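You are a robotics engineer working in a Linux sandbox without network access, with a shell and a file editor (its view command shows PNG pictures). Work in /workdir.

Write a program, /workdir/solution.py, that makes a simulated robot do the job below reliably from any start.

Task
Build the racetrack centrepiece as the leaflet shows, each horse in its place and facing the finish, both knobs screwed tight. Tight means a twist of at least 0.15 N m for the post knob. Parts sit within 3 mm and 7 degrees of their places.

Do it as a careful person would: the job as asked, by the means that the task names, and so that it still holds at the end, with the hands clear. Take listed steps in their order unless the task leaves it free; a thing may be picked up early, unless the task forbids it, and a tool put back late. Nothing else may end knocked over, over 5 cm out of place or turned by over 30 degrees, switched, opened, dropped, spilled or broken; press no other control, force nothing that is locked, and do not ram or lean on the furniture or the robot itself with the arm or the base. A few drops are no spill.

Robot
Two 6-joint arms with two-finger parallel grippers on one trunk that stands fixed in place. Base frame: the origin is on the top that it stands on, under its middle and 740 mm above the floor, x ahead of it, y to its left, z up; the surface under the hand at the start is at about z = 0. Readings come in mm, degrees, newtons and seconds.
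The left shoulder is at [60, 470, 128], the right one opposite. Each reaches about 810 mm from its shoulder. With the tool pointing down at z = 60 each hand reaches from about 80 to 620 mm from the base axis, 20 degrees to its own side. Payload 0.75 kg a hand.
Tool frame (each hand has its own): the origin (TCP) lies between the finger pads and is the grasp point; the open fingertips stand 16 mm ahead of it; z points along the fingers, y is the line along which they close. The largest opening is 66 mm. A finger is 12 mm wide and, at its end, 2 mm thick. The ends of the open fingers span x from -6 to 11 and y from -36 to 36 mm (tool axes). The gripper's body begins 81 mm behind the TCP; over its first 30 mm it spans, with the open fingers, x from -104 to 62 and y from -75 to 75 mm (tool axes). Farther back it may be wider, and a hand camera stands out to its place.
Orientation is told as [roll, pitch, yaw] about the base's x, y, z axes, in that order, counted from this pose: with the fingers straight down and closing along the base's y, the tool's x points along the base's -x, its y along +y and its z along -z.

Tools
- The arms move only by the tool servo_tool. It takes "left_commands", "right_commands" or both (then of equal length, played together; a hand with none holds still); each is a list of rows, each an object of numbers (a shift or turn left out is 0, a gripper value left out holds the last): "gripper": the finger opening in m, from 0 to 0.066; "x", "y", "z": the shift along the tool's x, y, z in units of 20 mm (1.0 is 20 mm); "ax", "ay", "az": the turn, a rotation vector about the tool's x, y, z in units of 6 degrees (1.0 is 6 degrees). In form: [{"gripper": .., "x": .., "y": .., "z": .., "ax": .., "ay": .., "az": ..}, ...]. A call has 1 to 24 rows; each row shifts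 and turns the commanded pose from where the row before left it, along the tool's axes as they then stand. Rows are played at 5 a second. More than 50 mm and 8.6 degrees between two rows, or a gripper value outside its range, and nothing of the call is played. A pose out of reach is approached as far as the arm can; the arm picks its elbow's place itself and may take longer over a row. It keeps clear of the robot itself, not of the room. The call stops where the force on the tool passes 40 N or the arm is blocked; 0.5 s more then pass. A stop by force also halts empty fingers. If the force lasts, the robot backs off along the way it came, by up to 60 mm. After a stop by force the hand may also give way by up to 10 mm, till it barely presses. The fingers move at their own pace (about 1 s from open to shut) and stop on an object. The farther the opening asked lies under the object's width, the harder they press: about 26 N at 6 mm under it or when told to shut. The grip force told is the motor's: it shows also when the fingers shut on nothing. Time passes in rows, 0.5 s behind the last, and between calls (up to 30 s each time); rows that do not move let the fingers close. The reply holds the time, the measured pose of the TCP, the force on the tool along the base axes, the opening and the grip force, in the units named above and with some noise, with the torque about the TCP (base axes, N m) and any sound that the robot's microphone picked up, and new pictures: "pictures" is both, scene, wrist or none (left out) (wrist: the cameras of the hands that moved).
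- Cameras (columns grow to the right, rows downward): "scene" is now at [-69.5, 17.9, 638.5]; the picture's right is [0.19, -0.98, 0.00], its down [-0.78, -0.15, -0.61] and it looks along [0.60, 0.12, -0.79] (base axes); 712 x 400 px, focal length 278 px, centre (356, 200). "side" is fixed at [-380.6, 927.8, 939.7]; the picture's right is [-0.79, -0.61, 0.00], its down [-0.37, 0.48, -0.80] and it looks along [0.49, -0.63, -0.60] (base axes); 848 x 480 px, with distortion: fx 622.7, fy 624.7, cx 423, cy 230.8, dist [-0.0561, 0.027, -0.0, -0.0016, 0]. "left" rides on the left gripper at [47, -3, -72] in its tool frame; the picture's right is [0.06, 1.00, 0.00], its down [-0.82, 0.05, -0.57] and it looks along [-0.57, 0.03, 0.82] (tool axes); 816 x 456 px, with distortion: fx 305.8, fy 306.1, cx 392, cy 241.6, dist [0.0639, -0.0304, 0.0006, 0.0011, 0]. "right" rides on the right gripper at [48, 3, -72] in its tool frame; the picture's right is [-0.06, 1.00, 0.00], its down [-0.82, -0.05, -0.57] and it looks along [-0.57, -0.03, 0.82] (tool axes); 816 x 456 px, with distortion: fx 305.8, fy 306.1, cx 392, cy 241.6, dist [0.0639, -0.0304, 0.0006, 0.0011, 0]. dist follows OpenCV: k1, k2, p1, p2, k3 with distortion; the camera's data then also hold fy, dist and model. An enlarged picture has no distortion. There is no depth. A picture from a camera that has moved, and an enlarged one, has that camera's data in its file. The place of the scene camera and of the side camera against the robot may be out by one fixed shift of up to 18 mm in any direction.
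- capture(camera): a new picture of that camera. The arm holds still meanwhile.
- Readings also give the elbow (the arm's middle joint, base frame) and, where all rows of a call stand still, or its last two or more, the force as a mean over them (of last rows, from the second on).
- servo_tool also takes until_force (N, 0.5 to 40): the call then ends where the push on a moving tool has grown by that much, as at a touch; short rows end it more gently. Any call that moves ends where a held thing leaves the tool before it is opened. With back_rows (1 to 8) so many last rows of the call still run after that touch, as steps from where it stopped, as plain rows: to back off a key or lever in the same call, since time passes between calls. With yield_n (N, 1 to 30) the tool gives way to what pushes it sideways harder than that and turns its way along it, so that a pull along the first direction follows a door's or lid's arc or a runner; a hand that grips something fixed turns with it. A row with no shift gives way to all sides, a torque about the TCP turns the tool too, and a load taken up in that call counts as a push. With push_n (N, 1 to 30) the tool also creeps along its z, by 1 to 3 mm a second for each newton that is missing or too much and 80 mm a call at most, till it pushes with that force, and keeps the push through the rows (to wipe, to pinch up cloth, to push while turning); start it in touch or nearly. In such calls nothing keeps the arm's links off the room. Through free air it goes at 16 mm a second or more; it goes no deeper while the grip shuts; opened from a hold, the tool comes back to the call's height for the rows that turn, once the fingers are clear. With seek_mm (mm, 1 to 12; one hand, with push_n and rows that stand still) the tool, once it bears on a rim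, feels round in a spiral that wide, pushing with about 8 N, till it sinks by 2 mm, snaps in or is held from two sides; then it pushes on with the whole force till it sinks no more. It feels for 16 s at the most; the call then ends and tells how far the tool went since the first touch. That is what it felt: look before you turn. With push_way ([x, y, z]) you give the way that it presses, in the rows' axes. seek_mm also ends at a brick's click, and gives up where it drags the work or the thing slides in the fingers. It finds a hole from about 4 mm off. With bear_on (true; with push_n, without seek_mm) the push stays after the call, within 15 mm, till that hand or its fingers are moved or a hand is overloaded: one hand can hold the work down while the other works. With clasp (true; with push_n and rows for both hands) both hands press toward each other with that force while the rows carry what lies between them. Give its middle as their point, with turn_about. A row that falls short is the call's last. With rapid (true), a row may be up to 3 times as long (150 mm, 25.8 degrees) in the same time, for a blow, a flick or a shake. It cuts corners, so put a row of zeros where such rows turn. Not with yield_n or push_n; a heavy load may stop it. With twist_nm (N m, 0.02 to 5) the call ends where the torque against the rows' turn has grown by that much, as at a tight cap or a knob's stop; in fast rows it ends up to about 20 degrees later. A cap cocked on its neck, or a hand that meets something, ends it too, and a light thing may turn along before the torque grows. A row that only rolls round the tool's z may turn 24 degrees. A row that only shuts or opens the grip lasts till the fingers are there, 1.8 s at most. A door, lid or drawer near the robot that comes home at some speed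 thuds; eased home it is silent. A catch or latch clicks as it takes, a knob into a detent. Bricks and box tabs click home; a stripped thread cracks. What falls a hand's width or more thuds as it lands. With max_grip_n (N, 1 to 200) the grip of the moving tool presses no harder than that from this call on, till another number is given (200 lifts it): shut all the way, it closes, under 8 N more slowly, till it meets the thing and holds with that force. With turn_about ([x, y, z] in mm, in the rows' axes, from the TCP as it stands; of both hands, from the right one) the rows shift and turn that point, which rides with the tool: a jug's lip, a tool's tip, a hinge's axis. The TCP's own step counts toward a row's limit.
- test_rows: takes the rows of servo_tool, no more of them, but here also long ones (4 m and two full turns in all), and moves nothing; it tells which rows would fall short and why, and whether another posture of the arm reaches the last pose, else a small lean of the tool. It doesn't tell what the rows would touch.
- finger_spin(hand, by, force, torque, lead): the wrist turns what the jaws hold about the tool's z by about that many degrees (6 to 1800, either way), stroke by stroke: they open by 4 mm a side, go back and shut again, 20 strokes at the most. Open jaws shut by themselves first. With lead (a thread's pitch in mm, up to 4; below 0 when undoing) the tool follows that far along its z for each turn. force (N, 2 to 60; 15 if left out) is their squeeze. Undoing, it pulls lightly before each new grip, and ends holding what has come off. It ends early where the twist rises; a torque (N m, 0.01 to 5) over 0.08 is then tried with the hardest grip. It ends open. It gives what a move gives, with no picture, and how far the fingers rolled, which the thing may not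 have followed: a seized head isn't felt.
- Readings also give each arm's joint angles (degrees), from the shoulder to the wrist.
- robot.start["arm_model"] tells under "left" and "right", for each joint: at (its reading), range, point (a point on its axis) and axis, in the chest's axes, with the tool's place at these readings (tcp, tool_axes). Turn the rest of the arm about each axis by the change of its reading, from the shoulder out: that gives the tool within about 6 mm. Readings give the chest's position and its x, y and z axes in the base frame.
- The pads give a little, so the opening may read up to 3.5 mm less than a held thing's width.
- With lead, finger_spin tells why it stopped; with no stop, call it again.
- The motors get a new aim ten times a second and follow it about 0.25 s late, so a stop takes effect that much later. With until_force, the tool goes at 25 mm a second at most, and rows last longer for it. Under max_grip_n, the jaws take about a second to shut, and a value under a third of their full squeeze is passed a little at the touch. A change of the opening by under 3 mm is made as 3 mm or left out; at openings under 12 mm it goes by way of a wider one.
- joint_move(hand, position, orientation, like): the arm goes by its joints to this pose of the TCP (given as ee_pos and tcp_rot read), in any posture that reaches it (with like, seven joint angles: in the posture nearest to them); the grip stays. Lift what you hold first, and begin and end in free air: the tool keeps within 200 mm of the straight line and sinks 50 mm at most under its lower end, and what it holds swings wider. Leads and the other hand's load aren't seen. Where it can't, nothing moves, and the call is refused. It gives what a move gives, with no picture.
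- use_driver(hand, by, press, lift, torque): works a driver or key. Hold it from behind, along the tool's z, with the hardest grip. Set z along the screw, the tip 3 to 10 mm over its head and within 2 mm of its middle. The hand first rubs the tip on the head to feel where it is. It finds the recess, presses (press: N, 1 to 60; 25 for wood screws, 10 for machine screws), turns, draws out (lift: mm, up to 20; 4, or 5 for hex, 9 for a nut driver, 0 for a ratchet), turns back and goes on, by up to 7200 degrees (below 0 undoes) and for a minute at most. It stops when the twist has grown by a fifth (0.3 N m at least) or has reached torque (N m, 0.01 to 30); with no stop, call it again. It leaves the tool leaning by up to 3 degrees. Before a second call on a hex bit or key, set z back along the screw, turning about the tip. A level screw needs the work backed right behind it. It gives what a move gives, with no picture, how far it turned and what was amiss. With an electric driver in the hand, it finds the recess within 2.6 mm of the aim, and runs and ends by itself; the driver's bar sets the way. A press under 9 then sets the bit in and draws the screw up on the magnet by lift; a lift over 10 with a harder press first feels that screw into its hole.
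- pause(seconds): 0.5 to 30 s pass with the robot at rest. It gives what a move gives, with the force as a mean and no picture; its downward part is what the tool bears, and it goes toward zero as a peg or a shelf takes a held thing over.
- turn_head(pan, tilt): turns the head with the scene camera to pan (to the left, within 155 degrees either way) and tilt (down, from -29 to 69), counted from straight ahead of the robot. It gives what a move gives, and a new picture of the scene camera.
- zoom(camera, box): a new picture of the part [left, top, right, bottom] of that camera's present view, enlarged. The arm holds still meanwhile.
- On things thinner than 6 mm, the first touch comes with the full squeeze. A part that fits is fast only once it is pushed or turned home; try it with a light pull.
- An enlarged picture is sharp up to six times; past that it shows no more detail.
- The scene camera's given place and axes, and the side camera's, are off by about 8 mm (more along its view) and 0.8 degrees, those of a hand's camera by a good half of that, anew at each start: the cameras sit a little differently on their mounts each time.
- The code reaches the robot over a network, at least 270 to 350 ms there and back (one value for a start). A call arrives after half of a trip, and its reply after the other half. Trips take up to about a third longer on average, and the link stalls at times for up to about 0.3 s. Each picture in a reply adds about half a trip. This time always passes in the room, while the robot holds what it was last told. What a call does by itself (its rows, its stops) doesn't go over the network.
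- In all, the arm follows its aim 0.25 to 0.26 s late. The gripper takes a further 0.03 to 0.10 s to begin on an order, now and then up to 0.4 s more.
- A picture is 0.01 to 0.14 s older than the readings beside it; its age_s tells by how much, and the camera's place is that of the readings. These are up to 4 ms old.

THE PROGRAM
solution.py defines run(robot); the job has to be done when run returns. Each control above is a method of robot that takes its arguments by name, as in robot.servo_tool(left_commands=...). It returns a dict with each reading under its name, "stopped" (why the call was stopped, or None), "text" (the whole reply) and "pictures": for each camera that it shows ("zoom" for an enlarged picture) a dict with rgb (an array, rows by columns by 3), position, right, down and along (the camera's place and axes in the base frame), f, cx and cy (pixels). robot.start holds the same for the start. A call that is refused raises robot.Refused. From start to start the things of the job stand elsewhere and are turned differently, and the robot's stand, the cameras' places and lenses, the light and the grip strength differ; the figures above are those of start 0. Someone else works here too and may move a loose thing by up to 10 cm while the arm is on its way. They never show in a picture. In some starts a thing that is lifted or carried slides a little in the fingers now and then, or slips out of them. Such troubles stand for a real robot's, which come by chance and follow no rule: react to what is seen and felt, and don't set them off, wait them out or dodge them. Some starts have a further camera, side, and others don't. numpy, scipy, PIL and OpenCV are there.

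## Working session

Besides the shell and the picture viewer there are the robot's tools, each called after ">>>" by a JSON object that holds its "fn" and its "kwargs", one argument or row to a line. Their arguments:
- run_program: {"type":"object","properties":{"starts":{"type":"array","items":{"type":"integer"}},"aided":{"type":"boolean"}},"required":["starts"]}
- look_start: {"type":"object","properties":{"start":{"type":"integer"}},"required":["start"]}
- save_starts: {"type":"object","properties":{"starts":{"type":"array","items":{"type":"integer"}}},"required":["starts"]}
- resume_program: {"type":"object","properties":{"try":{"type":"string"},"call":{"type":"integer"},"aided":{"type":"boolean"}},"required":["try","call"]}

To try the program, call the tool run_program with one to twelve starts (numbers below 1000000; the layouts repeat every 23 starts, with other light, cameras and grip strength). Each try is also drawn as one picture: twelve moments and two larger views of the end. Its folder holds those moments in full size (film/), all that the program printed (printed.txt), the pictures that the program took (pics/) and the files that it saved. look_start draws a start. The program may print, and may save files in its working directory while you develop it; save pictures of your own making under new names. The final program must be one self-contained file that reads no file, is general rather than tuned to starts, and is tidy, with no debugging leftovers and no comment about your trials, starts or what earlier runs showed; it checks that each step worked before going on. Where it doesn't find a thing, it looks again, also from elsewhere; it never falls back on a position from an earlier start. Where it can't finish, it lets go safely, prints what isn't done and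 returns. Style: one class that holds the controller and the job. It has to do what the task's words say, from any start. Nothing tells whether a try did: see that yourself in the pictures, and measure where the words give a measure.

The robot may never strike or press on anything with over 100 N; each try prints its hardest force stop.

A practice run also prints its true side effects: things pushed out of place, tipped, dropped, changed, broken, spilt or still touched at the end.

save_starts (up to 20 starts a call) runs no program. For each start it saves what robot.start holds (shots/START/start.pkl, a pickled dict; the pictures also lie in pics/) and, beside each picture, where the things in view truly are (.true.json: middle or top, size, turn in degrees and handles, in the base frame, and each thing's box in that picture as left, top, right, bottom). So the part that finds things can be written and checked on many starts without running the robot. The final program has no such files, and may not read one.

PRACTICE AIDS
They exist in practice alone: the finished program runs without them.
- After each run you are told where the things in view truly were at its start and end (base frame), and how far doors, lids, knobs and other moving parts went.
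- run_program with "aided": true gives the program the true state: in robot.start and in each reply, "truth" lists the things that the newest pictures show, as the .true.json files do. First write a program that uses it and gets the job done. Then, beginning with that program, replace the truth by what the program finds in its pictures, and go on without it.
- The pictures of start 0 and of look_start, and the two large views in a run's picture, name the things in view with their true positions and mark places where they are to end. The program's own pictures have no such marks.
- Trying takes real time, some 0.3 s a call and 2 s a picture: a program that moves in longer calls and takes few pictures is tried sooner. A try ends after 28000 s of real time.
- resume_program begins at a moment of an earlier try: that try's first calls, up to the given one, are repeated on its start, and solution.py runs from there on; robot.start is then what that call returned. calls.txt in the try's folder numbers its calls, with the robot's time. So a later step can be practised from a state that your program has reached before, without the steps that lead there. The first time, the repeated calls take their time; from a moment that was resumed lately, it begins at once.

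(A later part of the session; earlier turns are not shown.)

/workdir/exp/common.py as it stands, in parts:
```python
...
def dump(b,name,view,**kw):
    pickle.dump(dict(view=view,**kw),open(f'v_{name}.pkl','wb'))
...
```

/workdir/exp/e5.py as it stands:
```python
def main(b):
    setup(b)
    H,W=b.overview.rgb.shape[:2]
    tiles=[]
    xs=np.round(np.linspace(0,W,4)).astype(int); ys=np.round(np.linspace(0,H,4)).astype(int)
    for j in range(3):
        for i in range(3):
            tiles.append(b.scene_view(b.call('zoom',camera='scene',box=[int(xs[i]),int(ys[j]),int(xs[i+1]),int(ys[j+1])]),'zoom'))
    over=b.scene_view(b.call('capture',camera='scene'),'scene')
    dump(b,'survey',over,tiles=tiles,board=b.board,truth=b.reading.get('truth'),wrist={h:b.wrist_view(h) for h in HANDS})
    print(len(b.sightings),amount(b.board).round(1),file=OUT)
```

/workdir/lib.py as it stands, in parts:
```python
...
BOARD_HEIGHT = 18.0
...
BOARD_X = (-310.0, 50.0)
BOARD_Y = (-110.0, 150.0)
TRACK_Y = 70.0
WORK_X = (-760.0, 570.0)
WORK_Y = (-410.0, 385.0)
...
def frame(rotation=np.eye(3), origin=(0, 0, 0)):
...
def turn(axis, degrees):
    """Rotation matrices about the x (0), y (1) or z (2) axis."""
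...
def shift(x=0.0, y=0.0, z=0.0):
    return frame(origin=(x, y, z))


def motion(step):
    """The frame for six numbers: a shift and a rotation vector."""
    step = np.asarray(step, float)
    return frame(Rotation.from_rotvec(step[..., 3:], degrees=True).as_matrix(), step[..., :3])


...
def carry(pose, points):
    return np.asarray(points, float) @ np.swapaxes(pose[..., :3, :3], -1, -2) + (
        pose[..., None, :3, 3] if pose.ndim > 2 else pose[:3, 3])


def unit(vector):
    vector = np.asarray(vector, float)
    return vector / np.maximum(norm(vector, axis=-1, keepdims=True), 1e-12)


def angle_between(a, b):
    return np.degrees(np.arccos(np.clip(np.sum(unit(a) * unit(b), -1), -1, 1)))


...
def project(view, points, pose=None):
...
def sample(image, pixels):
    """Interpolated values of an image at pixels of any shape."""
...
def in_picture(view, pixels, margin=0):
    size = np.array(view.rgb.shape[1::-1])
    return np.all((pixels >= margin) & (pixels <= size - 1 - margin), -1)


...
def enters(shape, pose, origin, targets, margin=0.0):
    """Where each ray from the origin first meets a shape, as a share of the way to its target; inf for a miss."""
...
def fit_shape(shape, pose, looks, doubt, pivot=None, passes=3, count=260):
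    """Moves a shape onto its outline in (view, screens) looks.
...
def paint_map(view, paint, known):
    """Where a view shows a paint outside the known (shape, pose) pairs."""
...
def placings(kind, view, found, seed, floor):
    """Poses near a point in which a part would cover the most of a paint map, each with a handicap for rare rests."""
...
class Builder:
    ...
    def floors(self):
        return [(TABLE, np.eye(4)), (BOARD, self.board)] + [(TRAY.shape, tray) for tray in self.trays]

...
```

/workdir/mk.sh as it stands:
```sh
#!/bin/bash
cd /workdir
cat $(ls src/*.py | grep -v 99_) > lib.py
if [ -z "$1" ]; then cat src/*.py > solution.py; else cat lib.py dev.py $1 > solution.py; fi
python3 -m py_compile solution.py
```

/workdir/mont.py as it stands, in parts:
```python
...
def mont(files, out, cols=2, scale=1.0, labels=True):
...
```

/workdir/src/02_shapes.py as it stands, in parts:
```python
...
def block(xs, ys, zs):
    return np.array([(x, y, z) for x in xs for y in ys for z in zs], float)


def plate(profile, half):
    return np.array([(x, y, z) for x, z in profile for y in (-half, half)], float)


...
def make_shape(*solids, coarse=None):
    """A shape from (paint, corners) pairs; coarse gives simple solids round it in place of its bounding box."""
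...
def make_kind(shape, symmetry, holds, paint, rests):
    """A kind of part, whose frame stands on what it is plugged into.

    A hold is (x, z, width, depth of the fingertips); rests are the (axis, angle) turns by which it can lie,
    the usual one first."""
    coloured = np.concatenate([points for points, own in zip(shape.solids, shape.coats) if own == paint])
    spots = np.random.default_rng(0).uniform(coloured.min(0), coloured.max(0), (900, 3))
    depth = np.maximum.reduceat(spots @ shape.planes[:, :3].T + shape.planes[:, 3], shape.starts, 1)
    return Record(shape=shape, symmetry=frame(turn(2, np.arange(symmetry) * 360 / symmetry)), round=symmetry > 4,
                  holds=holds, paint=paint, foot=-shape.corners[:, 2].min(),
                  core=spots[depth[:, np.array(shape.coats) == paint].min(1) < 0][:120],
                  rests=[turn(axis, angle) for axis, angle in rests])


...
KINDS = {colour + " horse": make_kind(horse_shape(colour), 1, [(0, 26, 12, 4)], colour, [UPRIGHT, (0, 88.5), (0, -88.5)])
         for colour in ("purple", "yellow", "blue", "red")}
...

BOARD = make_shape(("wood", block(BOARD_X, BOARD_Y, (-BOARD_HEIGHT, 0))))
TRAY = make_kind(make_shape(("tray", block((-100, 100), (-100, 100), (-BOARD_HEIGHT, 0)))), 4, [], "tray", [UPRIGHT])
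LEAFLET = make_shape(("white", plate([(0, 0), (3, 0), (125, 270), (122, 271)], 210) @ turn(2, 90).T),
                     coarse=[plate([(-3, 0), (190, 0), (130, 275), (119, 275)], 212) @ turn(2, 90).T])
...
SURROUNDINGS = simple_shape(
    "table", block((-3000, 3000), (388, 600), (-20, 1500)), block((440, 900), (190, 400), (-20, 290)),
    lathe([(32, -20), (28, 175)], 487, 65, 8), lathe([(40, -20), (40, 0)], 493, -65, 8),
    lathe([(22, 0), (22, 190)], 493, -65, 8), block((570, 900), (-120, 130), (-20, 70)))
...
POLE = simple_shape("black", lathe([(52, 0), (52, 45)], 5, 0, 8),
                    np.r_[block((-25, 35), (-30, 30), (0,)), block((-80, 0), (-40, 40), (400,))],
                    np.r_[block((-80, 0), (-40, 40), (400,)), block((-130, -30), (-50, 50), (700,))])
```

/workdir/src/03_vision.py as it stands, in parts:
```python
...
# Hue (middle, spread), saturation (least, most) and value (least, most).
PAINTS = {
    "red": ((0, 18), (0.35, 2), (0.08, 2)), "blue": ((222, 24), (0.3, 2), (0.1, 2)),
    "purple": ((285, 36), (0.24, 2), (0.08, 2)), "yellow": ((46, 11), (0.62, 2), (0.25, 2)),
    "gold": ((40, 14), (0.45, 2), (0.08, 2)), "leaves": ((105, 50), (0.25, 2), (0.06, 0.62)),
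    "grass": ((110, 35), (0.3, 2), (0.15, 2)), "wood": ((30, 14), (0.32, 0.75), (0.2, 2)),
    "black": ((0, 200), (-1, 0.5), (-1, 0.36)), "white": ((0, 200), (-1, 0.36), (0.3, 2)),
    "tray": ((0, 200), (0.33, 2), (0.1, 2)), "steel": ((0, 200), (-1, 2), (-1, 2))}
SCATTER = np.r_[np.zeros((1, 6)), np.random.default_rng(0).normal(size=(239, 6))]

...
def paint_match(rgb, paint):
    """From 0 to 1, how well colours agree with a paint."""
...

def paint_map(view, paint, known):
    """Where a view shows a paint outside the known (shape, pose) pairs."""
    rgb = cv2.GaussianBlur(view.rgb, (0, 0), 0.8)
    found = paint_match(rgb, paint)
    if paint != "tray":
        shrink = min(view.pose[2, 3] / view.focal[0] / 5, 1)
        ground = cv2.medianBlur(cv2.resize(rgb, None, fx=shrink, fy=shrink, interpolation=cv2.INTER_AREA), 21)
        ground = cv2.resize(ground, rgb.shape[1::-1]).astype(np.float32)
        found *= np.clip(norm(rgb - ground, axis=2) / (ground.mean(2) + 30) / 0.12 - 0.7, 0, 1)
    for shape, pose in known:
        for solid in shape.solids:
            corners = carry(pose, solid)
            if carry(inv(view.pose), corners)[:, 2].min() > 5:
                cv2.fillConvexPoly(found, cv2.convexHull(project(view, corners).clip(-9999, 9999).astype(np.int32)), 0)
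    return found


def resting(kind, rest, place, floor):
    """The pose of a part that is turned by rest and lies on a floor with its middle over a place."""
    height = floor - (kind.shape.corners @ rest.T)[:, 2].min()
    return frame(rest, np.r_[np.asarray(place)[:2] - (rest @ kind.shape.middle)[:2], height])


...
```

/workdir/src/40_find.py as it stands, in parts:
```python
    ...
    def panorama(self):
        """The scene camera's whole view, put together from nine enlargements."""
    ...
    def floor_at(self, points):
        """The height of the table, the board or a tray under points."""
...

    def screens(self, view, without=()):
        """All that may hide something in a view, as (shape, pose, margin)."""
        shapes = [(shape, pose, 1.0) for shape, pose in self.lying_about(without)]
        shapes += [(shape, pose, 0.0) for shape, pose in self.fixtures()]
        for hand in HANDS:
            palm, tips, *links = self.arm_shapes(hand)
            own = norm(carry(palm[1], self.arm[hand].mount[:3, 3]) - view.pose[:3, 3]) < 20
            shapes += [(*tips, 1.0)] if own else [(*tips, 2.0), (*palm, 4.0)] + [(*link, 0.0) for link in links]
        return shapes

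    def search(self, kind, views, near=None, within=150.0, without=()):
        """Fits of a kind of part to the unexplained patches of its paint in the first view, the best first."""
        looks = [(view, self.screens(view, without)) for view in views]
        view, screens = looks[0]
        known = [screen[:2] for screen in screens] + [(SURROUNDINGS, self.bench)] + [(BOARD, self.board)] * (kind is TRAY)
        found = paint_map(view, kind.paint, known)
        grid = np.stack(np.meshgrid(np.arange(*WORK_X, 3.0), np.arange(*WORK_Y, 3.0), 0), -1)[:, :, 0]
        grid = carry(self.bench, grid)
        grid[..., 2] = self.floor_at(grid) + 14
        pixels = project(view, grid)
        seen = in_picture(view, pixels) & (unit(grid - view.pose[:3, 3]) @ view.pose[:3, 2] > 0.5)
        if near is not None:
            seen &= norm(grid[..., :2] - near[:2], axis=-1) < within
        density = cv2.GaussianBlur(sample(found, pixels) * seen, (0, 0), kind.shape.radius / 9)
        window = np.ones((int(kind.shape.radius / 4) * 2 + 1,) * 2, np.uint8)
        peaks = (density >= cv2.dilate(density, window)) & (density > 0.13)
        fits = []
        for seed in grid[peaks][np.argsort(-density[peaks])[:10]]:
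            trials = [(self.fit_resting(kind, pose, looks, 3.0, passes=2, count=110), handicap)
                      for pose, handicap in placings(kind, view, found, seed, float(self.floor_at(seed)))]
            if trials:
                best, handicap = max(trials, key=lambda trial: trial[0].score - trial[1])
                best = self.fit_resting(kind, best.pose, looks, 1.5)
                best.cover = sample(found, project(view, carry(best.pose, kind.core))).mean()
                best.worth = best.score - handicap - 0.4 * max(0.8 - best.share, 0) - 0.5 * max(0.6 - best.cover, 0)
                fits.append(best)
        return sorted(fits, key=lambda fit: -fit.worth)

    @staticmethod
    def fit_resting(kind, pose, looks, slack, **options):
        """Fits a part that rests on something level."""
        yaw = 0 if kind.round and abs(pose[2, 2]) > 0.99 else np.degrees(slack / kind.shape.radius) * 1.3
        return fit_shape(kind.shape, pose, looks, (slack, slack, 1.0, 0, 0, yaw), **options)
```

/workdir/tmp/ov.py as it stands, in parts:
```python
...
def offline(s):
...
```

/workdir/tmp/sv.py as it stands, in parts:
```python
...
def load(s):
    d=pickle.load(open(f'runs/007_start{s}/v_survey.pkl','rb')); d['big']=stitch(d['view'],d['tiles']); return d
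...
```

View /workdir/tmp/a.png

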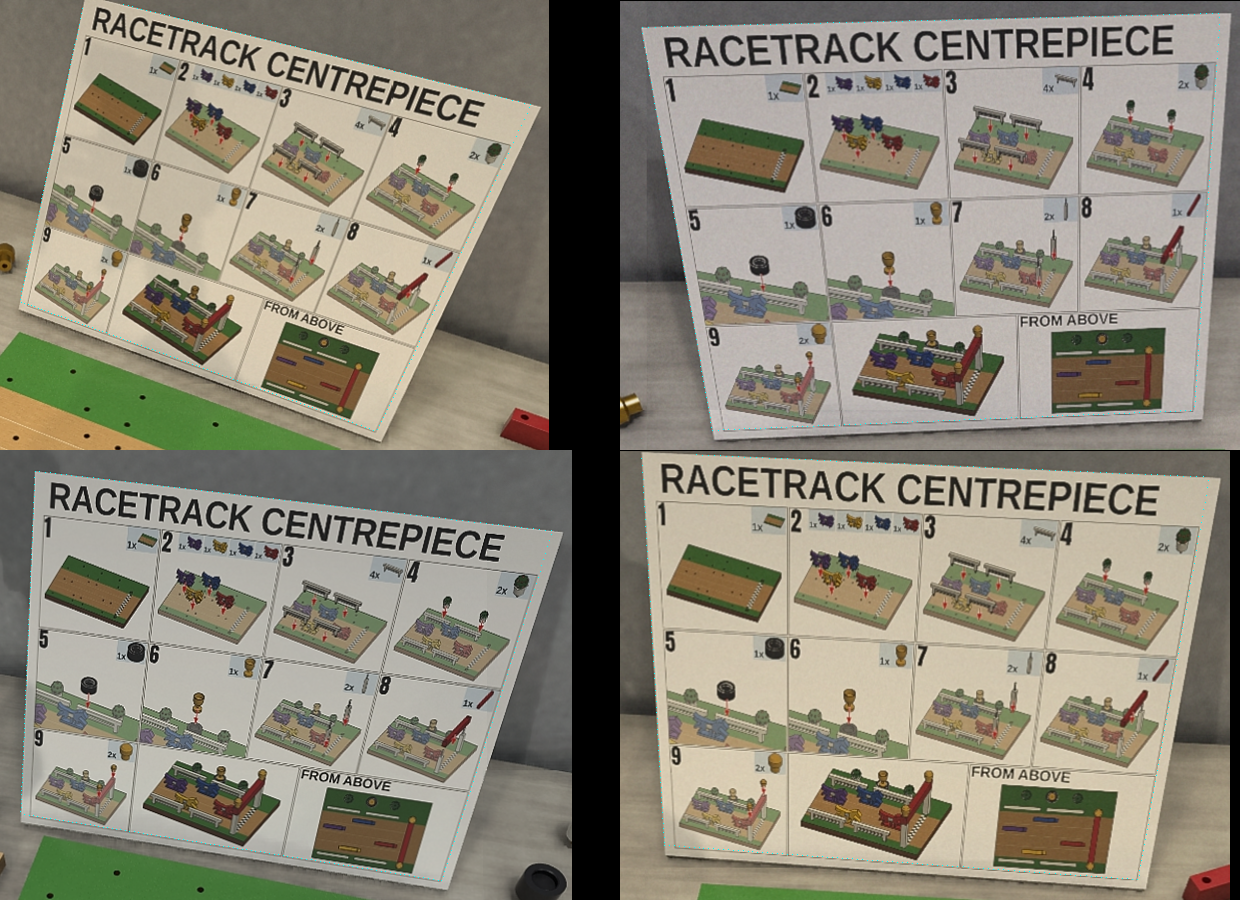

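```bash
cd /workdir && python3 - <<'E'
p='src/02_shapes.py'; s=open(p).read()
old=s[s.index('LEAFLET = '):s.index('TABLE = ')]
s=s.replace(old,'''LEAFLET = make_shape(("white", plate([(0, 0), (1, 0), (164, 281), (163, 282)], 210) @ turn(2, 90).T),
                     coarse=[plate([(-2, 0), (200, 0), (166, 284), (161, 284)], 211) @ turn(2, 90).T])
''')
s=s.replace('''BOARD = make_shape''','''# The leaflet's steps: each part with its place in the board's frame.
STEPS = [
    ("purple horse", (-255, 18, 0), 0), ("yellow horse", (-185, -52, 0), 0), ("blue horse", (-160, 53, 0), 0),
    ("red horse", (-65, -17, 0), 0), ("fence", (-103, 85, 0), 0), ("fence", (-103, -85, 0), 0),
    ("fence", (-238, 85, 0), 0), ("fence", (-238, -85, 0), 0), ("bush", (-230, 126, 0), 0), ("bush", (-70, 126, 0), 0),
    ("podium", (-150, 126, 0), 0), ("trophy", (-150, 126, 14), 0), ("post", (0, 85, 0), 0), ("post", (0, -85, 0), 0),
    ("banner", (0, 0, 84), 90), ("knob", (0, 85, 110), 0), ("knob", (0, -85, 110), 0)]
# Where the kit packs its white parts, in their tray's frame.
SLOTS = {"fence": [(30, y) for y in (-78, -28, 22, 72)], "post": [(-70, -53), (-70, 27)]}

BOARD = make_shape''')
s=s.replace("return Record(shape=shape, symmetry=","return Record(name=name, shape=shape, symmetry=") if False else s
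open(p,'w').write(s)
p='src/40_find.py'; s=open(p).read()
old=s[s.index('    def search('):]
new='''    @staticmethod
    def fit_resting(kind, pose, looks, slack, **options):
        """Fits a part that rests on something level."""
        yaw = 0 if kind.round and abs(pose[2, 2]) > 0.99 else np.degrees(slack / kind.shape.radius) * 1.3
        return fit_shape(kind.shape, pose, looks, (slack, slack, 1.0, 0, 0, yaw), **options)

    def seeds(self, kind, view, found, near, within):
        """Points on the bench where a paint map is densest."""
        grid = carry(self.bench, np.stack(np.meshgrid(np.arange(*WORK_X, 3.0), np.arange(*WORK_Y, 3.0), 0), -1)[:, :, 0])
        grid[..., 2] = self.floor_at(grid) + 14
        pixels = project(view, grid)
        seen = in_picture(view, pixels) & (unit(grid - view.pose[:3, 3]) @ view.pose[:3, 2] > 0.5)
        if near is not None:
            seen &= norm(grid[..., :2] - near[:2], axis=-1) < within
        density = cv2.GaussianBlur(sample(found, pixels) * seen, (0, 0), kind.shape.radius / 9)
        window = np.ones((int(kind.shape.radius / 4) * 2 + 1,) * 2, np.uint8)
        peaks = (density >= cv2.dilate(density, window)) & (density > 0.11)
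        return grid[peaks][np.argsort(-density[peaks])[:10]]

    def search(self, kind, views, near=None, within=150.0, without=(), guesses=()):
        """Fits of a kind of part at guessed poses and on the first view's unexplained patches of paint, best first."""
        looks = [(view, self.screens(view, without)) for view in views]
        view, screens = looks[0]
        known = [screen[:2] for screen in screens] + [(SURROUNDINGS, self.bench)] + [(BOARD, self.board)] * (kind is TRAY)
        found = paint_map(view, kind.paint, known)
        groups = [[(pose, -0.1)] for pose in guesses] + [
            placings(kind, view, found, seed, float(self.floor_at(seed)))
            for seed in self.seeds(kind, view, found, near, within)]
        fits = []
        for group in filter(None, groups):
            trials = [(self.fit_resting(kind, pose, looks, 3.0, passes=2, count=110), handicap) for pose, handicap in group]
            first, handicap = max(trials, key=lambda trial: trial[0].score - trial[1])
            away = unit((first.pose[:3, 3] - view.pose[:3, 3]) * (1, 1, 0)) * min(kind.shape.radius / 8, 9)
            best = max((self.fit_resting(kind, shift(*(away * way)) @ first.pose, looks, 2.0) for way in (0, -1, 1)),
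                       key=lambda fit: fit.score)
            best.cover = sample(found, project(view, carry(best.pose, kind.core))).mean()
            best.worth = best.score - handicap - 0.5 * max(0.8 - best.share, 0) - max(0.5 - best.cover, 0)
            fits.append(best)
        return sorted(fits, key=lambda fit: -fit.worth)

    def slots(self, name):
        """Where parts of this kind may sit in the trays."""
        trays = [pose for tray in self.trays for pose in tray @ TRAY.symmetry if pose[:3, 0] @ self.bench[:3, 0] > 0.5]
        return [tray @ shift(x, y) for tray in trays for x, y in SLOTS.get(name, ())]

    def note_parts(self, view, names):
        """Gives the parts of these kinds whose places are unknown the best fits in a view."""
        fits = [(fit.worth + KINDS[name].shape.radius / 400, name, fit.pose)
                for name in names if any(part.name == name and part.pose is None for part in self.parts)
                for fit in self.search(KINDS[name], [view], guesses=self.slots(name)) if fit.worth > 0.45]
        taken = []
        for _, name, pose in sorted(fits, key=lambda fit: -fit[0]):
            core = carry(pose, KINDS[name].core)
            part = next((part for part in self.parts if part.name == name and part.pose is None), None)
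            if part and all(np.isfinite(enters(shape, other, view.pose[:3, 3], core, 1.5)).mean() < 0.45
                            for shape, other in taken):
                part.pose = pose
                taken.append((part.kind.shape, pose))

    def survey(self):
        """Finds the leaflet, the trays and the parts."""
        view = self.panorama()
        self.bench = self.board.copy()
        self.leaflet = self.bench @ shift(-150, 190, -BOARD_HEIGHT)
        screens = [screen for screen in self.screens(view) if screen[0] is not LEAFLET] + [(BOARD, self.board, 0.0)]
        starts = [self.leaflet @ motion((x, y, 0, 0, 0, yaw)) for x in (-36, -12, 12, 36) for y in (-14, 10) for yaw in (-2, 2)]
        self.leaflet = max((fit_shape(LEAFLET, pose, [(view, screens)], (8, 8, 0, 0, 0, 2), passes=4) for pose in starts),
                           key=lambda fit: fit.score).pose
        self.trays = [fit.pose for fit in self.search(TRAY, [view])[:2] if fit.worth > 0.3]
        self.parts = [Record(name=name, kind=KINDS[name], pose=None, place=None) for name, _, _ in STEPS]
        self.note_parts(view, KINDS)
'''
s=s.replace(old,new)
open(p,'w').write(s)
E
./mk.sh exp/e5.py
cat > tmp/t7.py <<'E'
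import sys,time; sys.path.insert(0,'tmp')
from ov import *
F=pickle.load(open('tmp/fit.pkl','rb')); ims=[]
for s in map(int,sys.argv[1:]):
    b,v=offline(s); b.panorama=lambda: v; t0=time.time()
    rec=[]; o=b.search
    def se(kind,*a,**k):
        r=o(kind,*a,**k); rec.append((kind,r)); return r
    b.search=se
    b.survey(); out=[]
    for p in b.parts:
        if p.pose is None: out.append(p.name[:4]+':NONE'); continue
        k=p.kind; c=carry(p.pose,k.shape.middle); T=[q for n,q,sc,t in F[s] if n==p.name]
        q=min(T,key=lambda q:norm(c-carry(q,k.shape.middle))); e=norm(c-carry(q,k.shape.middle)); a=angle_between(q[:3,2],p.pose[:3,2])
        w=[f.worth for kk,r in rec for f in r if f.pose is p.pose][0]
        out.append('%s:%.2f'%(p.name[:4],w)+('' if e<2.5 and a<10 else '[%.0f,%.0f]'%(e,a)))
    rest=sorted([(f.worth,[n for n in KINDS if KINDS[n] is kk][0][:4],*f.pose[:2,3]) for kk,r in rec[1:] for f in r if not any(p.pose is not None and norm(carry(p.pose,p.kind.shape.middle)-carry(f.pose,kk.shape.middle))<30 for p in b.parts)])[::-1][:3]
    print(s,'%.0fs'%(time.time()-t0),' '.join(out),'| false',' '.join('%.2f %s(%d,%d)'%r for r in rest))
    pickle.dump(b,open(f'tmp/b{s}.pkl','wb')) if False else pickle.dump((b.parts,b.trays,b.leaflet),open(f'tmp/b{s}.pkl','wb'))
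E
(python3 tmp/t7.py 23 24 25 26 27 28 > tmp/o1.txt 2>&1 &  python3 tmp/t7.py 29 30 31 32 33 > tmp/o2.txt 2>&1; wait); cat tmp/o1.txt tmp/o2.txt
```

```text
23 22s purp:0.72[3,0] yell:0.67[3,0] blue:0.71[3,0] red :0.75[3,0] fenc:0.61[13,0] fenc:0.53[356,0] fenc:0.53[247,0] fenc:0.52[452,90] bush:0.72 bush:0.64 podi:0.82[3,0] trop:0.83[4,0] post:NONE post:NONE bann:0.87[7,0] knob:0.78[146,150] knob:0.74 | false 0.41 knob(465,-255) 0.36 post(-5,594) 0.33 podi(27,691)
24 21s purp:0.76[3,0] yell:0.68 blue:0.72[3,0] red :0.76 fenc:0.74 fenc:0.72 fenc:0.69 fenc:0.67 bush:0.65 bush:NONE podi:0.90[3,0] trop:0.83[4,0] post:0.72[3,0] post:0.66 bann:0.82[6,0] knob:0.72[326,27] knob:NONE | false 0.55 fenc(-29,323) 0.54 knob(508,-247) 0.44 trop(486,-210)
25 22s purp:0.75[3,0] yell:0.70[3,0] blue:0.74[3,0] red :0.75 fenc:0.70[5,0] fenc:0.67 fenc:0.66[14,0] fenc:0.64 bush:0.67 bush:0.57 podi:0.80[3,0] trop:0.77[16,87] post:0.70 post:0.61 bann:0.92[6,0] knob:0.84 knob:NONE | false 0.55 knob(477,-321) 0.40 knob(299,-222) 0.40 knob(267,146)
26 22s purp:0.75 yell:0.68[3,0] blue:0.77 red :0.75[3,0] fenc:0.70[6,0] fenc:0.67[5,0] fenc:0.66[6,0] fenc:0.62[6,0] bush:0.67 bush:NONE podi:0.79 trop:0.83[4,0] post:0.78[5,0] post:0.75[6,0] bann:0.88[6,0] knob:0.88 knob:0.67[163,152] | false 0.53 fenc(572,205) 0.49 fenc(-12,703) 0.45 fenc(-33,316)
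27 22s purp:0.81 yell:0.77 blue:0.80 red :0.84 fenc:0.66 fenc:0.65 fenc:0.63 fenc:0.62 bush:0.64 bush:NONE podi:0.94[3,0] trop:0.87[3,0] post:0.76 post:0.55 bann:0.72[3,0] knob:0.87 knob:0.79[324,62] | false 0.49 knob(401,-306) 0.48 fenc(-64,-351) 0.47 red (474,-267)
28 21s purp:0.75[3,0] yell:0.71[3,0] blue:0.76 red :0.78[3,0] fenc:0.69[6,0] fenc:0.67[6,0] fenc:0.65[6,0] fenc:0.63[6,0] bush:0.59 bush:NONE podi:0.68[5,0] trop:0.79[3,0] post:0.69[6,0] post:0.55[6,0] bann:0.88[7,0] knob:0.84 knob:NONE | false 0.52 fenc(-34,-323) 0.42 post(-29,-339) 0.38 fenc(298,-222)
29 22s purp:0.77 yell:0.73[3,0] blue:0.78 red :0.78[3,0] fenc:NONE fenc:NONE fenc:NONE fenc:NONE bush:0.63 bush:NONE podi:0.79 trop:0.80[4,0] post:NONE post:NONE bann:0.86[6,0] knob:0.81[76,161] knob:0.73 | false 0.43 post(485,-178) 0.42 fenc(463,-124) 0.38 fenc(269,-243)
30 22s purp:0.72[3,0] yell:0.73[3,0] blue:0.72 red :0.77[3,0] fenc:0.63[3,0] fenc:0.62[3,0] fenc:0.61[3,0] fenc:0.60[3,0] bush:0.69 bush:NONE podi:0.92[3,0] trop:NONE post:0.72[3,0] post:0.70 bann:0.84[6,0] knob:0.77 knob:NONE | false 0.43 knob(445,-289) 0.41 fenc(475,-323) 0.40 fenc(334,196)
31 21s purp:0.83 yell:0.75 blue:0.83 red :0.79 fenc:0.68 fenc:0.68 fenc:0.64 fenc:0.63 bush:0.68 bush:0.63 podi:0.93[3,0] trop:0.83[3,0] post:0.79 post:0.78 bann:0.91[6,0] knob:0.73[1,24] knob:0.72[279,36] | false 0.53 podi(-103,645) 0.41 fenc(-168,550) 0.38 fenc(452,-38)
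32 22s purp:0.79[3,0] yell:0.76[3,0] blue:0.75 red :0.78 fenc:0.66[3,0] fenc:0.64[3,0] fenc:0.60[9,0] fenc:0.60 bush:0.62 bush:NONE podi:0.80[3,0] trop:0.84[4,0] post:0.71[3,0] post:0.69[3,0] bann:0.70[3,0] knob:0.86 knob:0.81[184,93] | false 0.51 fenc(-70,327) 0.51 post(-77,35) 0.43 red (480,-304)
33 21s purp:0.79 yell:0.79[3,0] blue:0.88 red :0.83[3,0] fenc:0.65 fenc:0.63 fenc:0.63[25,0] fenc:0.61 bush:0.67 bush:NONE podi:0.96[3,0] trop:0.88[4,0] post:0.75 post:0.67 bann:0.88[4,0] knob:0.78 knob:0.75[421,7] | false 0.51 knob(437,-307) 0.49 fenc(725,-250) 0.44 fenc(510,-140)
```

```bash
cd /workdir && cat > tmp/t8.py <<'E'
import sys,time; sys.path.insert(0,'tmp')
from ov import *
F=pickle.load(open('tmp/fit.pkl','rb')); ims=[]
for s,name in ((29,'bush'),(26,'bush'),(30,'trophy'),(24,'knob'),(25,'knob'),(28,'knob'),(25,'trophy')):
    b,v=offline(s); P,b.trays,b.leaflet=pickle.load(open(f'tmp/b{s}.pkl','rb')); k=KINDS[name]
    sc=b.screens(v); m=paint_map(v,k.paint,[x[:2] for x in sc]+[(SURROUNDINGS,b.bench)])
    print(s,name,[p[:2,3].round() for n,p,_,_ in F[s] if n==name],'seeds',b.seeds(k,v,m,None,0)[:,:2].round().astype(int).tolist())
    print('   ',['%.2f %.2f %.2f %d (%d,%d)'%(f.score,f.cover,f.share,f.pose[2,2]>.9,*f.pose[:2,3]) for f in b.search(k,[v])[:4]])
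    if len(ims)<4:
        im=v.rgb[:,:,::-1].copy()//2; im[...,2]=np.maximum(im[...,2],m*255); ims.append(cv2.resize(im,None,fx=.37,fy=.37,interpolation=cv2.INTER_AREA))
mont(ims,'tmp/a.png',2)
E
python3 tmp/t8.py
```

```text
29 bush [array([ 103., -267.]), array([ 442., -305.])] seeds [[414, -56], [415, 97], [414, -179], [216, -74], [217, -41], [214, -131], [218, 3], [219, 60], [213, -185], [464, -318]]
    ['0.63 0.60 1.00 1 (442,-304)', '0.22 1.00 1.00 1 (206,-178)', '0.20 1.00 1.00 1 (212,0)', '0.18 1.00 1.00 1 (210,-41)']
26 bush [array([ 88., -27.]), array([ 129., -191.])] seeds [[471, 269], [465, 158], [462, 47], [275, 304], [268, 181], [264, 106], [261, 49], [139, -200]]
    ['0.67 0.70 1.00 1 (129,-191)', '0.21 1.00 1.00 1 (253,51)', '0.20 1.00 1.00 1 (256,108)', '0.15 1.00 1.00 1 (259,174)']
30 trophy [array([ 97., 206.])] seeds [[448, -299], [428, -249], [361, -161], [259, -157], [385, 153], [277, 160], [265, 390], [556, 292], [297, -223], [424, 382]]
    ['0.35 0.99 1.00 1 (416,-239)', '0.45 0.95 1.00 0 (453,-316)', '0.33 0.70 1.00 1 (535,282)', '0.36 0.90 1.00 0 (331,-220)']
24 knob [array([356., 554.])] seeds [[478, -188], [388, -80], [501, -198], [504, -240], [286, -76], [303, 241], [654, 463], [526, 537], [472, -328], [347, -155]]
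    ['0.76 0.88 1.00 0 (522,533)', '0.82 0.96 1.00 0 (668,473)', '0.60 1.00 1.00 0 (477,-178)', '0.58 1.00 1.00 0 (468,-175)']
25 knob [array([471., 351.])] seeds [[441, -273], [463, -283], [374, -172], [463, -322], [273, -179], [249, 135], [315, -233], [470, 334], [377, 463], [227, 365]]
    ['0.84 0.94 1.00 0 (471,351)', '0.69 0.93 1.00 0 (369,452)', '0.58 1.00 1.00 0 (439,-256)', '0.55 0.98 1.00 0 (477,-321)']
28 knob [array([562., 392.])] seeds [[367, -284], [300, -164], [373, -328], [386, 156], [382, 381], [576, 402], [474, 408], [296, 412], [279, -367], [287, -255]]
    ['0.84 0.97 1.00 0 (563,392)', '0.66 0.90 1.00 0 (465,402)', '0.62 0.99 1.00 0 (358,-307)', '0.53 1.00 1.00 0 (377,-269)']
25 trophy [array([364., 449.])] seeds [[444, -273], [460, -320], [374, -172], [273, -179], [249, 135], [269, -393], [315, -233], [470, 334], [227, 362], [377, 463]]
    ['0.87 0.94 1.00 0 (357,442)', '0.49 1.00 1.00 0 (434,-304)', '0.37 0.88 1.00 1 (443,-313)', '0.47 0.89 1.00 0 (346,-233)']
```

View /workdir/tmp/a.png

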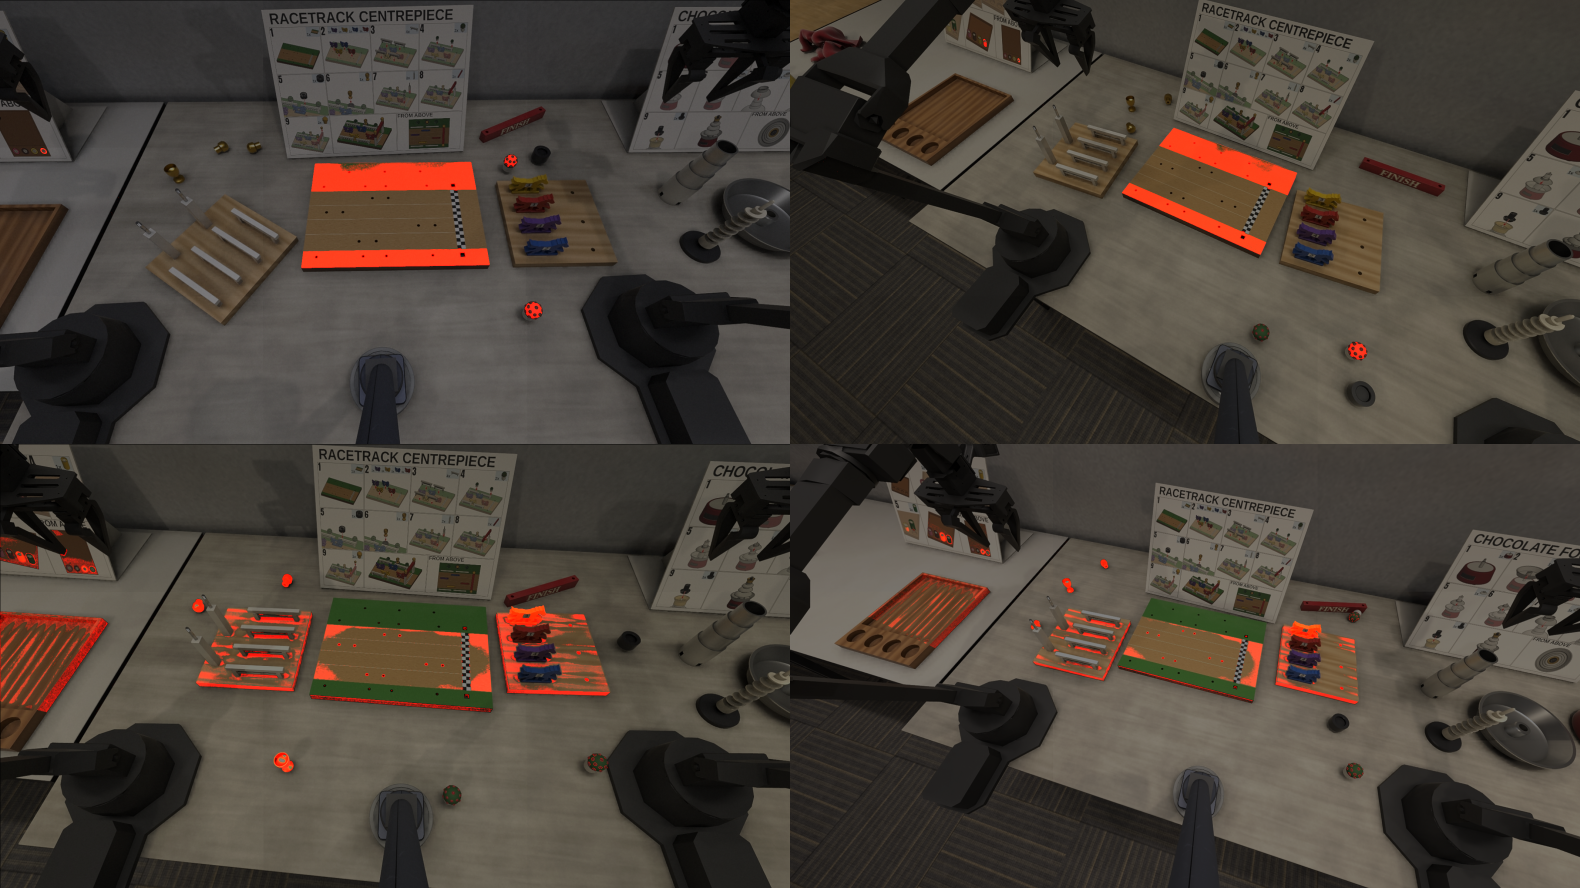

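```bash
cd /workdir && python3 - <<'E'
p='src/02_shapes.py'; s=open(p).read()
s=s.replace("block((-80, 0), (-40, 40), (400,))","block((-90, -28), (-35, 35), (400,))")
s=s.replace('''TRAY = make_kind''','''GRASS = make_shape(*[("grass", block(BOARD_X, ys, (-0.1, 0))) for ys in ((BOARD_Y[0], -TRACK_Y), (TRACK_Y, BOARD_Y[1]))])
TRAY = make_kind''')
open(p,'w').write(s)
p='src/03_vision.py'; s=open(p).read()
old=s[s.index('def paint_map'):s.index('def resting')]
new='''def stamp(image, view, corners, value):
    """Paints a convex solid's place in a view."""
    if carry(inv(view.pose), corners)[:, 2].min() > 5:
        cv2.fillConvexPoly(image, cv2.convexHull(project(view, corners).clip(-9999, 9999).astype(np.int32)), value)


def paint_map(view, paint, known, grounds=None):
    """Where a view shows a paint outside the known (shape, pose) pairs and, given grounds, unlike what lies round it."""
    rgb = cv2.GaussianBlur(view.rgb, (0, 0), 0.8)
    found = paint_match(rgb, paint)
    if grounds is not None:
        shrink = min(view.pose[2, 3] / view.focal[0] / 5, 1)
        ground = cv2.medianBlur(cv2.resize(rgb, None, fx=shrink, fy=shrink, interpolation=cv2.INTER_AREA), 21)
        ground = cv2.resize(ground, rgb.shape[1::-1]).astype(np.float32)
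        labels = np.zeros(rgb.shape[:2], np.uint8)
        for label, corners in enumerate(grounds, 1):
            stamp(labels, view, corners, label)
        for label in np.unique(labels[labels > 0]):
            ground[labels == label] = np.median(rgb[labels == label], 0)
        unlike = norm(rgb - ground, axis=2) / (ground.mean(2) + 30)
        found *= np.clip(unlike / np.where(labels > 0, 0.3, 0.12) - 0.7, 0, 1)
    for shape, pose in known:
        for solid in shape.solids:
            stamp(found, view, carry(pose, solid), 0)
    return found


'''
s=s.replace(old,new)
s=s.replace('"tray": ((0, 200), (0.33, 2), (0.1, 2))','"tray": ((0, 200), (0.29, 2), (0.1, 2))')
open(p,'w').write(s)
p='src/40_find.py'; s=open(p).read()
s=s.replace('''        known = [screen[:2] for screen in screens] + [(SURROUNDINGS, self.bench)] + [(BOARD, self.board)] * (kind is TRAY)
        found = paint_map(view, kind.paint, known)
''','''        known = [screen[:2] for screen in screens] + [(SURROUNDINGS, self.bench)]
        if kind is TRAY:
            found = cv2.morphologyEx(paint_map(view, kind.paint, known + [(BOARD, self.board)]), cv2.MORPH_CLOSE, np.ones((25, 25)))
        else:
            found = paint_map(view, kind.paint, known, self.grounds())
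''')
s=s.replace('''    def screens(self''','''    def grounds(self):
        """The corners of the evenly coloured faces that parts may lie on."""
        slabs = [carry(pose, shape.corners) for shape, pose in self.floors()[1:]]
        return slabs + [slab[1::2] for slab in slabs] + [carry(self.board, strip) for strip in GRASS.solids]

    def screens(self''')
s=s.replace('''        return grid[peaks][np.argsort(-density[peaks])[:10]]''','''        return grid[peaks][np.argsort(-density[peaks] / grid[peaks][:, 2])[:10]]''')
s=s.replace('''        self.note_parts(view, KINDS)
''','''        self.note_parts(view)
''')
old=s[s.index('    def note_parts'):s.index('    def survey')]
new='''    def note_parts(self, view, names=tuple(KINDS)):
        """Gives the parts of these kinds whose places are unknown the best fits in a view, paint by paint."""
        for paint in PAINTS:
            lost = [part for part in self.parts if part.pose is None and part.name in names and part.kind.paint == paint]
            fits = [(fit.worth + KINDS[name].shape.radius / 400, name, fit.pose) for name in {part.name for part in lost}
                    for fit in self.search(KINDS[name], [view], guesses=self.slots(name)) if fit.worth > 0.48]
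            for _, name, pose in sorted(fits, key=lambda fit: -fit[0]):
                core = carry(pose, KINDS[name].core)
                part = next((part for part in lost if part.name == name and part.pose is None), None)
                if part and all(np.isfinite(enters(other.kind.shape, other.pose, view.pose[:3, 3], core, 1.5)).mean() < 0.45
                                for other in lost if other.pose is not None):
                    part.pose = pose

'''
s=s.replace(old,new)
open(p,'w').write(s)
p='src/03_vision.py'; s=open(p).read()
old=s[s.index('PAINTS = {'):s.index('SCATTER = ')]
s=s.replace(old,'''PAINTS = {
    "red": ((0, 18), (0.35, 2), (0.08, 2)), "blue": ((222, 24), (0.3, 2), (0.1, 2)),
    "purple": ((285, 36), (0.24, 2), (0.08, 2)), "yellow": ((46, 11), (0.62, 2), (0.25, 2)),
    "leaves": ((105, 50), (0.25, 2), (0.06, 0.62)), "black": ((0, 200), (-1, 0.5), (-1, 0.36)),
    "white": ((0, 200), (-1, 0.36), (0.3, 2)), "gold": ((40, 14), (0.45, 2), (0.08, 2)),
    "grass": ((110, 35), (0.3, 2), (0.15, 2)), "wood": ((30, 14), (0.32, 0.75), (0.2, 2)),
    "tray": ((0, 200), (0.29, 2), (0.1, 2)), "steel": ((0, 200), (-1, 2), (-1, 2))}
''')
open(p,'w').write(s)
E
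./mk.sh exp/e5.py; sed -i 's/e<2.5 and a<10/e<7.5 and a<15/' tmp/t7.py
cat > tmp/r7.sh <<'E'
export OMP_NUM_THREADS=1 OPENBLAS_NUM_THREADS=1
(python3 tmp/t7.py 23 24 25 26 27 28 > tmp/o1.txt 2>&1 &  python3 tmp/t7.py 29 30 31 32 33 > tmp/o2.txt 2>&1; wait); cat tmp/o1.txt tmp/o2.txt | sed 's/:0\./:/g'
E
bash tmp/r7.sh
```

```text
23 19s purp:72 yell:72 blue:71 red :75 fenc:68 fenc:64 fenc:64 fenc:64 bush:72 bush:64 podi:82 trop:83 post:77 post:62 bann:87 knob:78[146,150] knob:74 | false 0.53 fenc(-6,648) 0.53 fenc(-29,309) 0.52 fenc(-44,101)
24 19s purp:77 yell:75 blue:72 red :76 fenc:73 fenc:72 fenc:68 fenc:67 bush:65 bush:NONE podi:90 trop:83 post:NONE post:NONE bann:82 knob:72[326,27] knob:NONE | false 0.55 fenc(-29,323) 0.47 post(351,459) 0.45 post(271,462)
25 20s purp:77 yell:72 blue:74 red :75 fenc:68 fenc:66 fenc:66[14,0] fenc:65 bush:67 bush:57 podi:80 trop:81[15,87] post:50 post:NONE bann:92 knob:84 knob:66[381,27] | false 0.43 post(345,360) 0.40 fenc(-67,-330) 0.33 post(-96,337)
26 21s purp:75 yell:71 blue:77 red :75 fenc:68 fenc:68 fenc:67 fenc:63 bush:67 bush:53 podi:79 trop:83 post:77 post:75 bann:88 knob:88 knob:67[163,152] | false 0.49 fenc(-12,703) 0.45 fenc(-33,316) 0.43 podi(12,804)
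27 19s purp:81 yell:76 blue:80 red :84 fenc:66 fenc:65 fenc:63 fenc:62 bush:67 bush:64 podi:94 trop:87 post:61 post:NONE bann:72 knob:87 knob:79[324,62] | false 0.55 fenc(-82,326) 0.48 fenc(-64,-351) 0.47 red (474,-267)
28 21s purp:75 yell:72 blue:76 red :78 fenc:69 fenc:67 fenc:65 fenc:63 bush:67 bush:59 podi:68 trop:79 post:52 post:NONE bann:88 knob:84 knob:83[194,99] | false 0.52 fenc(-34,-323) 0.44 post(336,400) 0.42 post(-29,-339)
29 19s purp:77 yell:72 blue:78 red :78 fenc:96 fenc:71[14,0] fenc:65 fenc:61 bush:67 bush:63 podi:79 trop:80 post:NONE post:NONE bann:86 knob:81[76,161] knob:73 | false 0.45 post(249,389) 0.43 post(485,-178) 0.42 fenc(463,-124)
30 19s purp:72 yell:74 blue:72 red :76 fenc:63 fenc:62 fenc:61 fenc:60 bush:69 bush:NONE podi:92 trop:56 post:57 post:51 bann:84 knob:77 knob:65[214,162] | false 0.45 fenc(474,-322) 0.41 fenc(334,196) 0.38 podi(5,625)
31 18s purp:83 yell:74 blue:83 red :79 fenc:69 fenc:68 fenc:65 fenc:64 bush:68 bush:63 podi:93 trop:83 post:72 post:70 bann:91 knob:73[1,24] knob:72[279,36] | false 0.53 podi(-103,645) 0.41 fenc(-168,550) 0.38 fenc(602,-280)
32 19s purp:79 yell:77 blue:75 red :78 fenc:66 fenc:64 fenc:60 fenc:60[9,0] bush:65 bush:62 podi:80 trop:84 post:58 post:53 bann:70 knob:86 knob:81[184,93] | false 0.51 fenc(-70,327) 0.43 red (480,-304) 0.41 post(-67,341)
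33 18s purp:79 yell:79 blue:88 red :83 fenc:64 fenc:63 fenc:63[25,0] fenc:61 bush:67 bush:NONE podi:96 trop:88 post:57 post:49 bann:88 knob:78 knob:75[421,7] | false 0.49 fenc(725,-250) 0.44 fenc(510,-140) 0.43 podi(-38,629)
```

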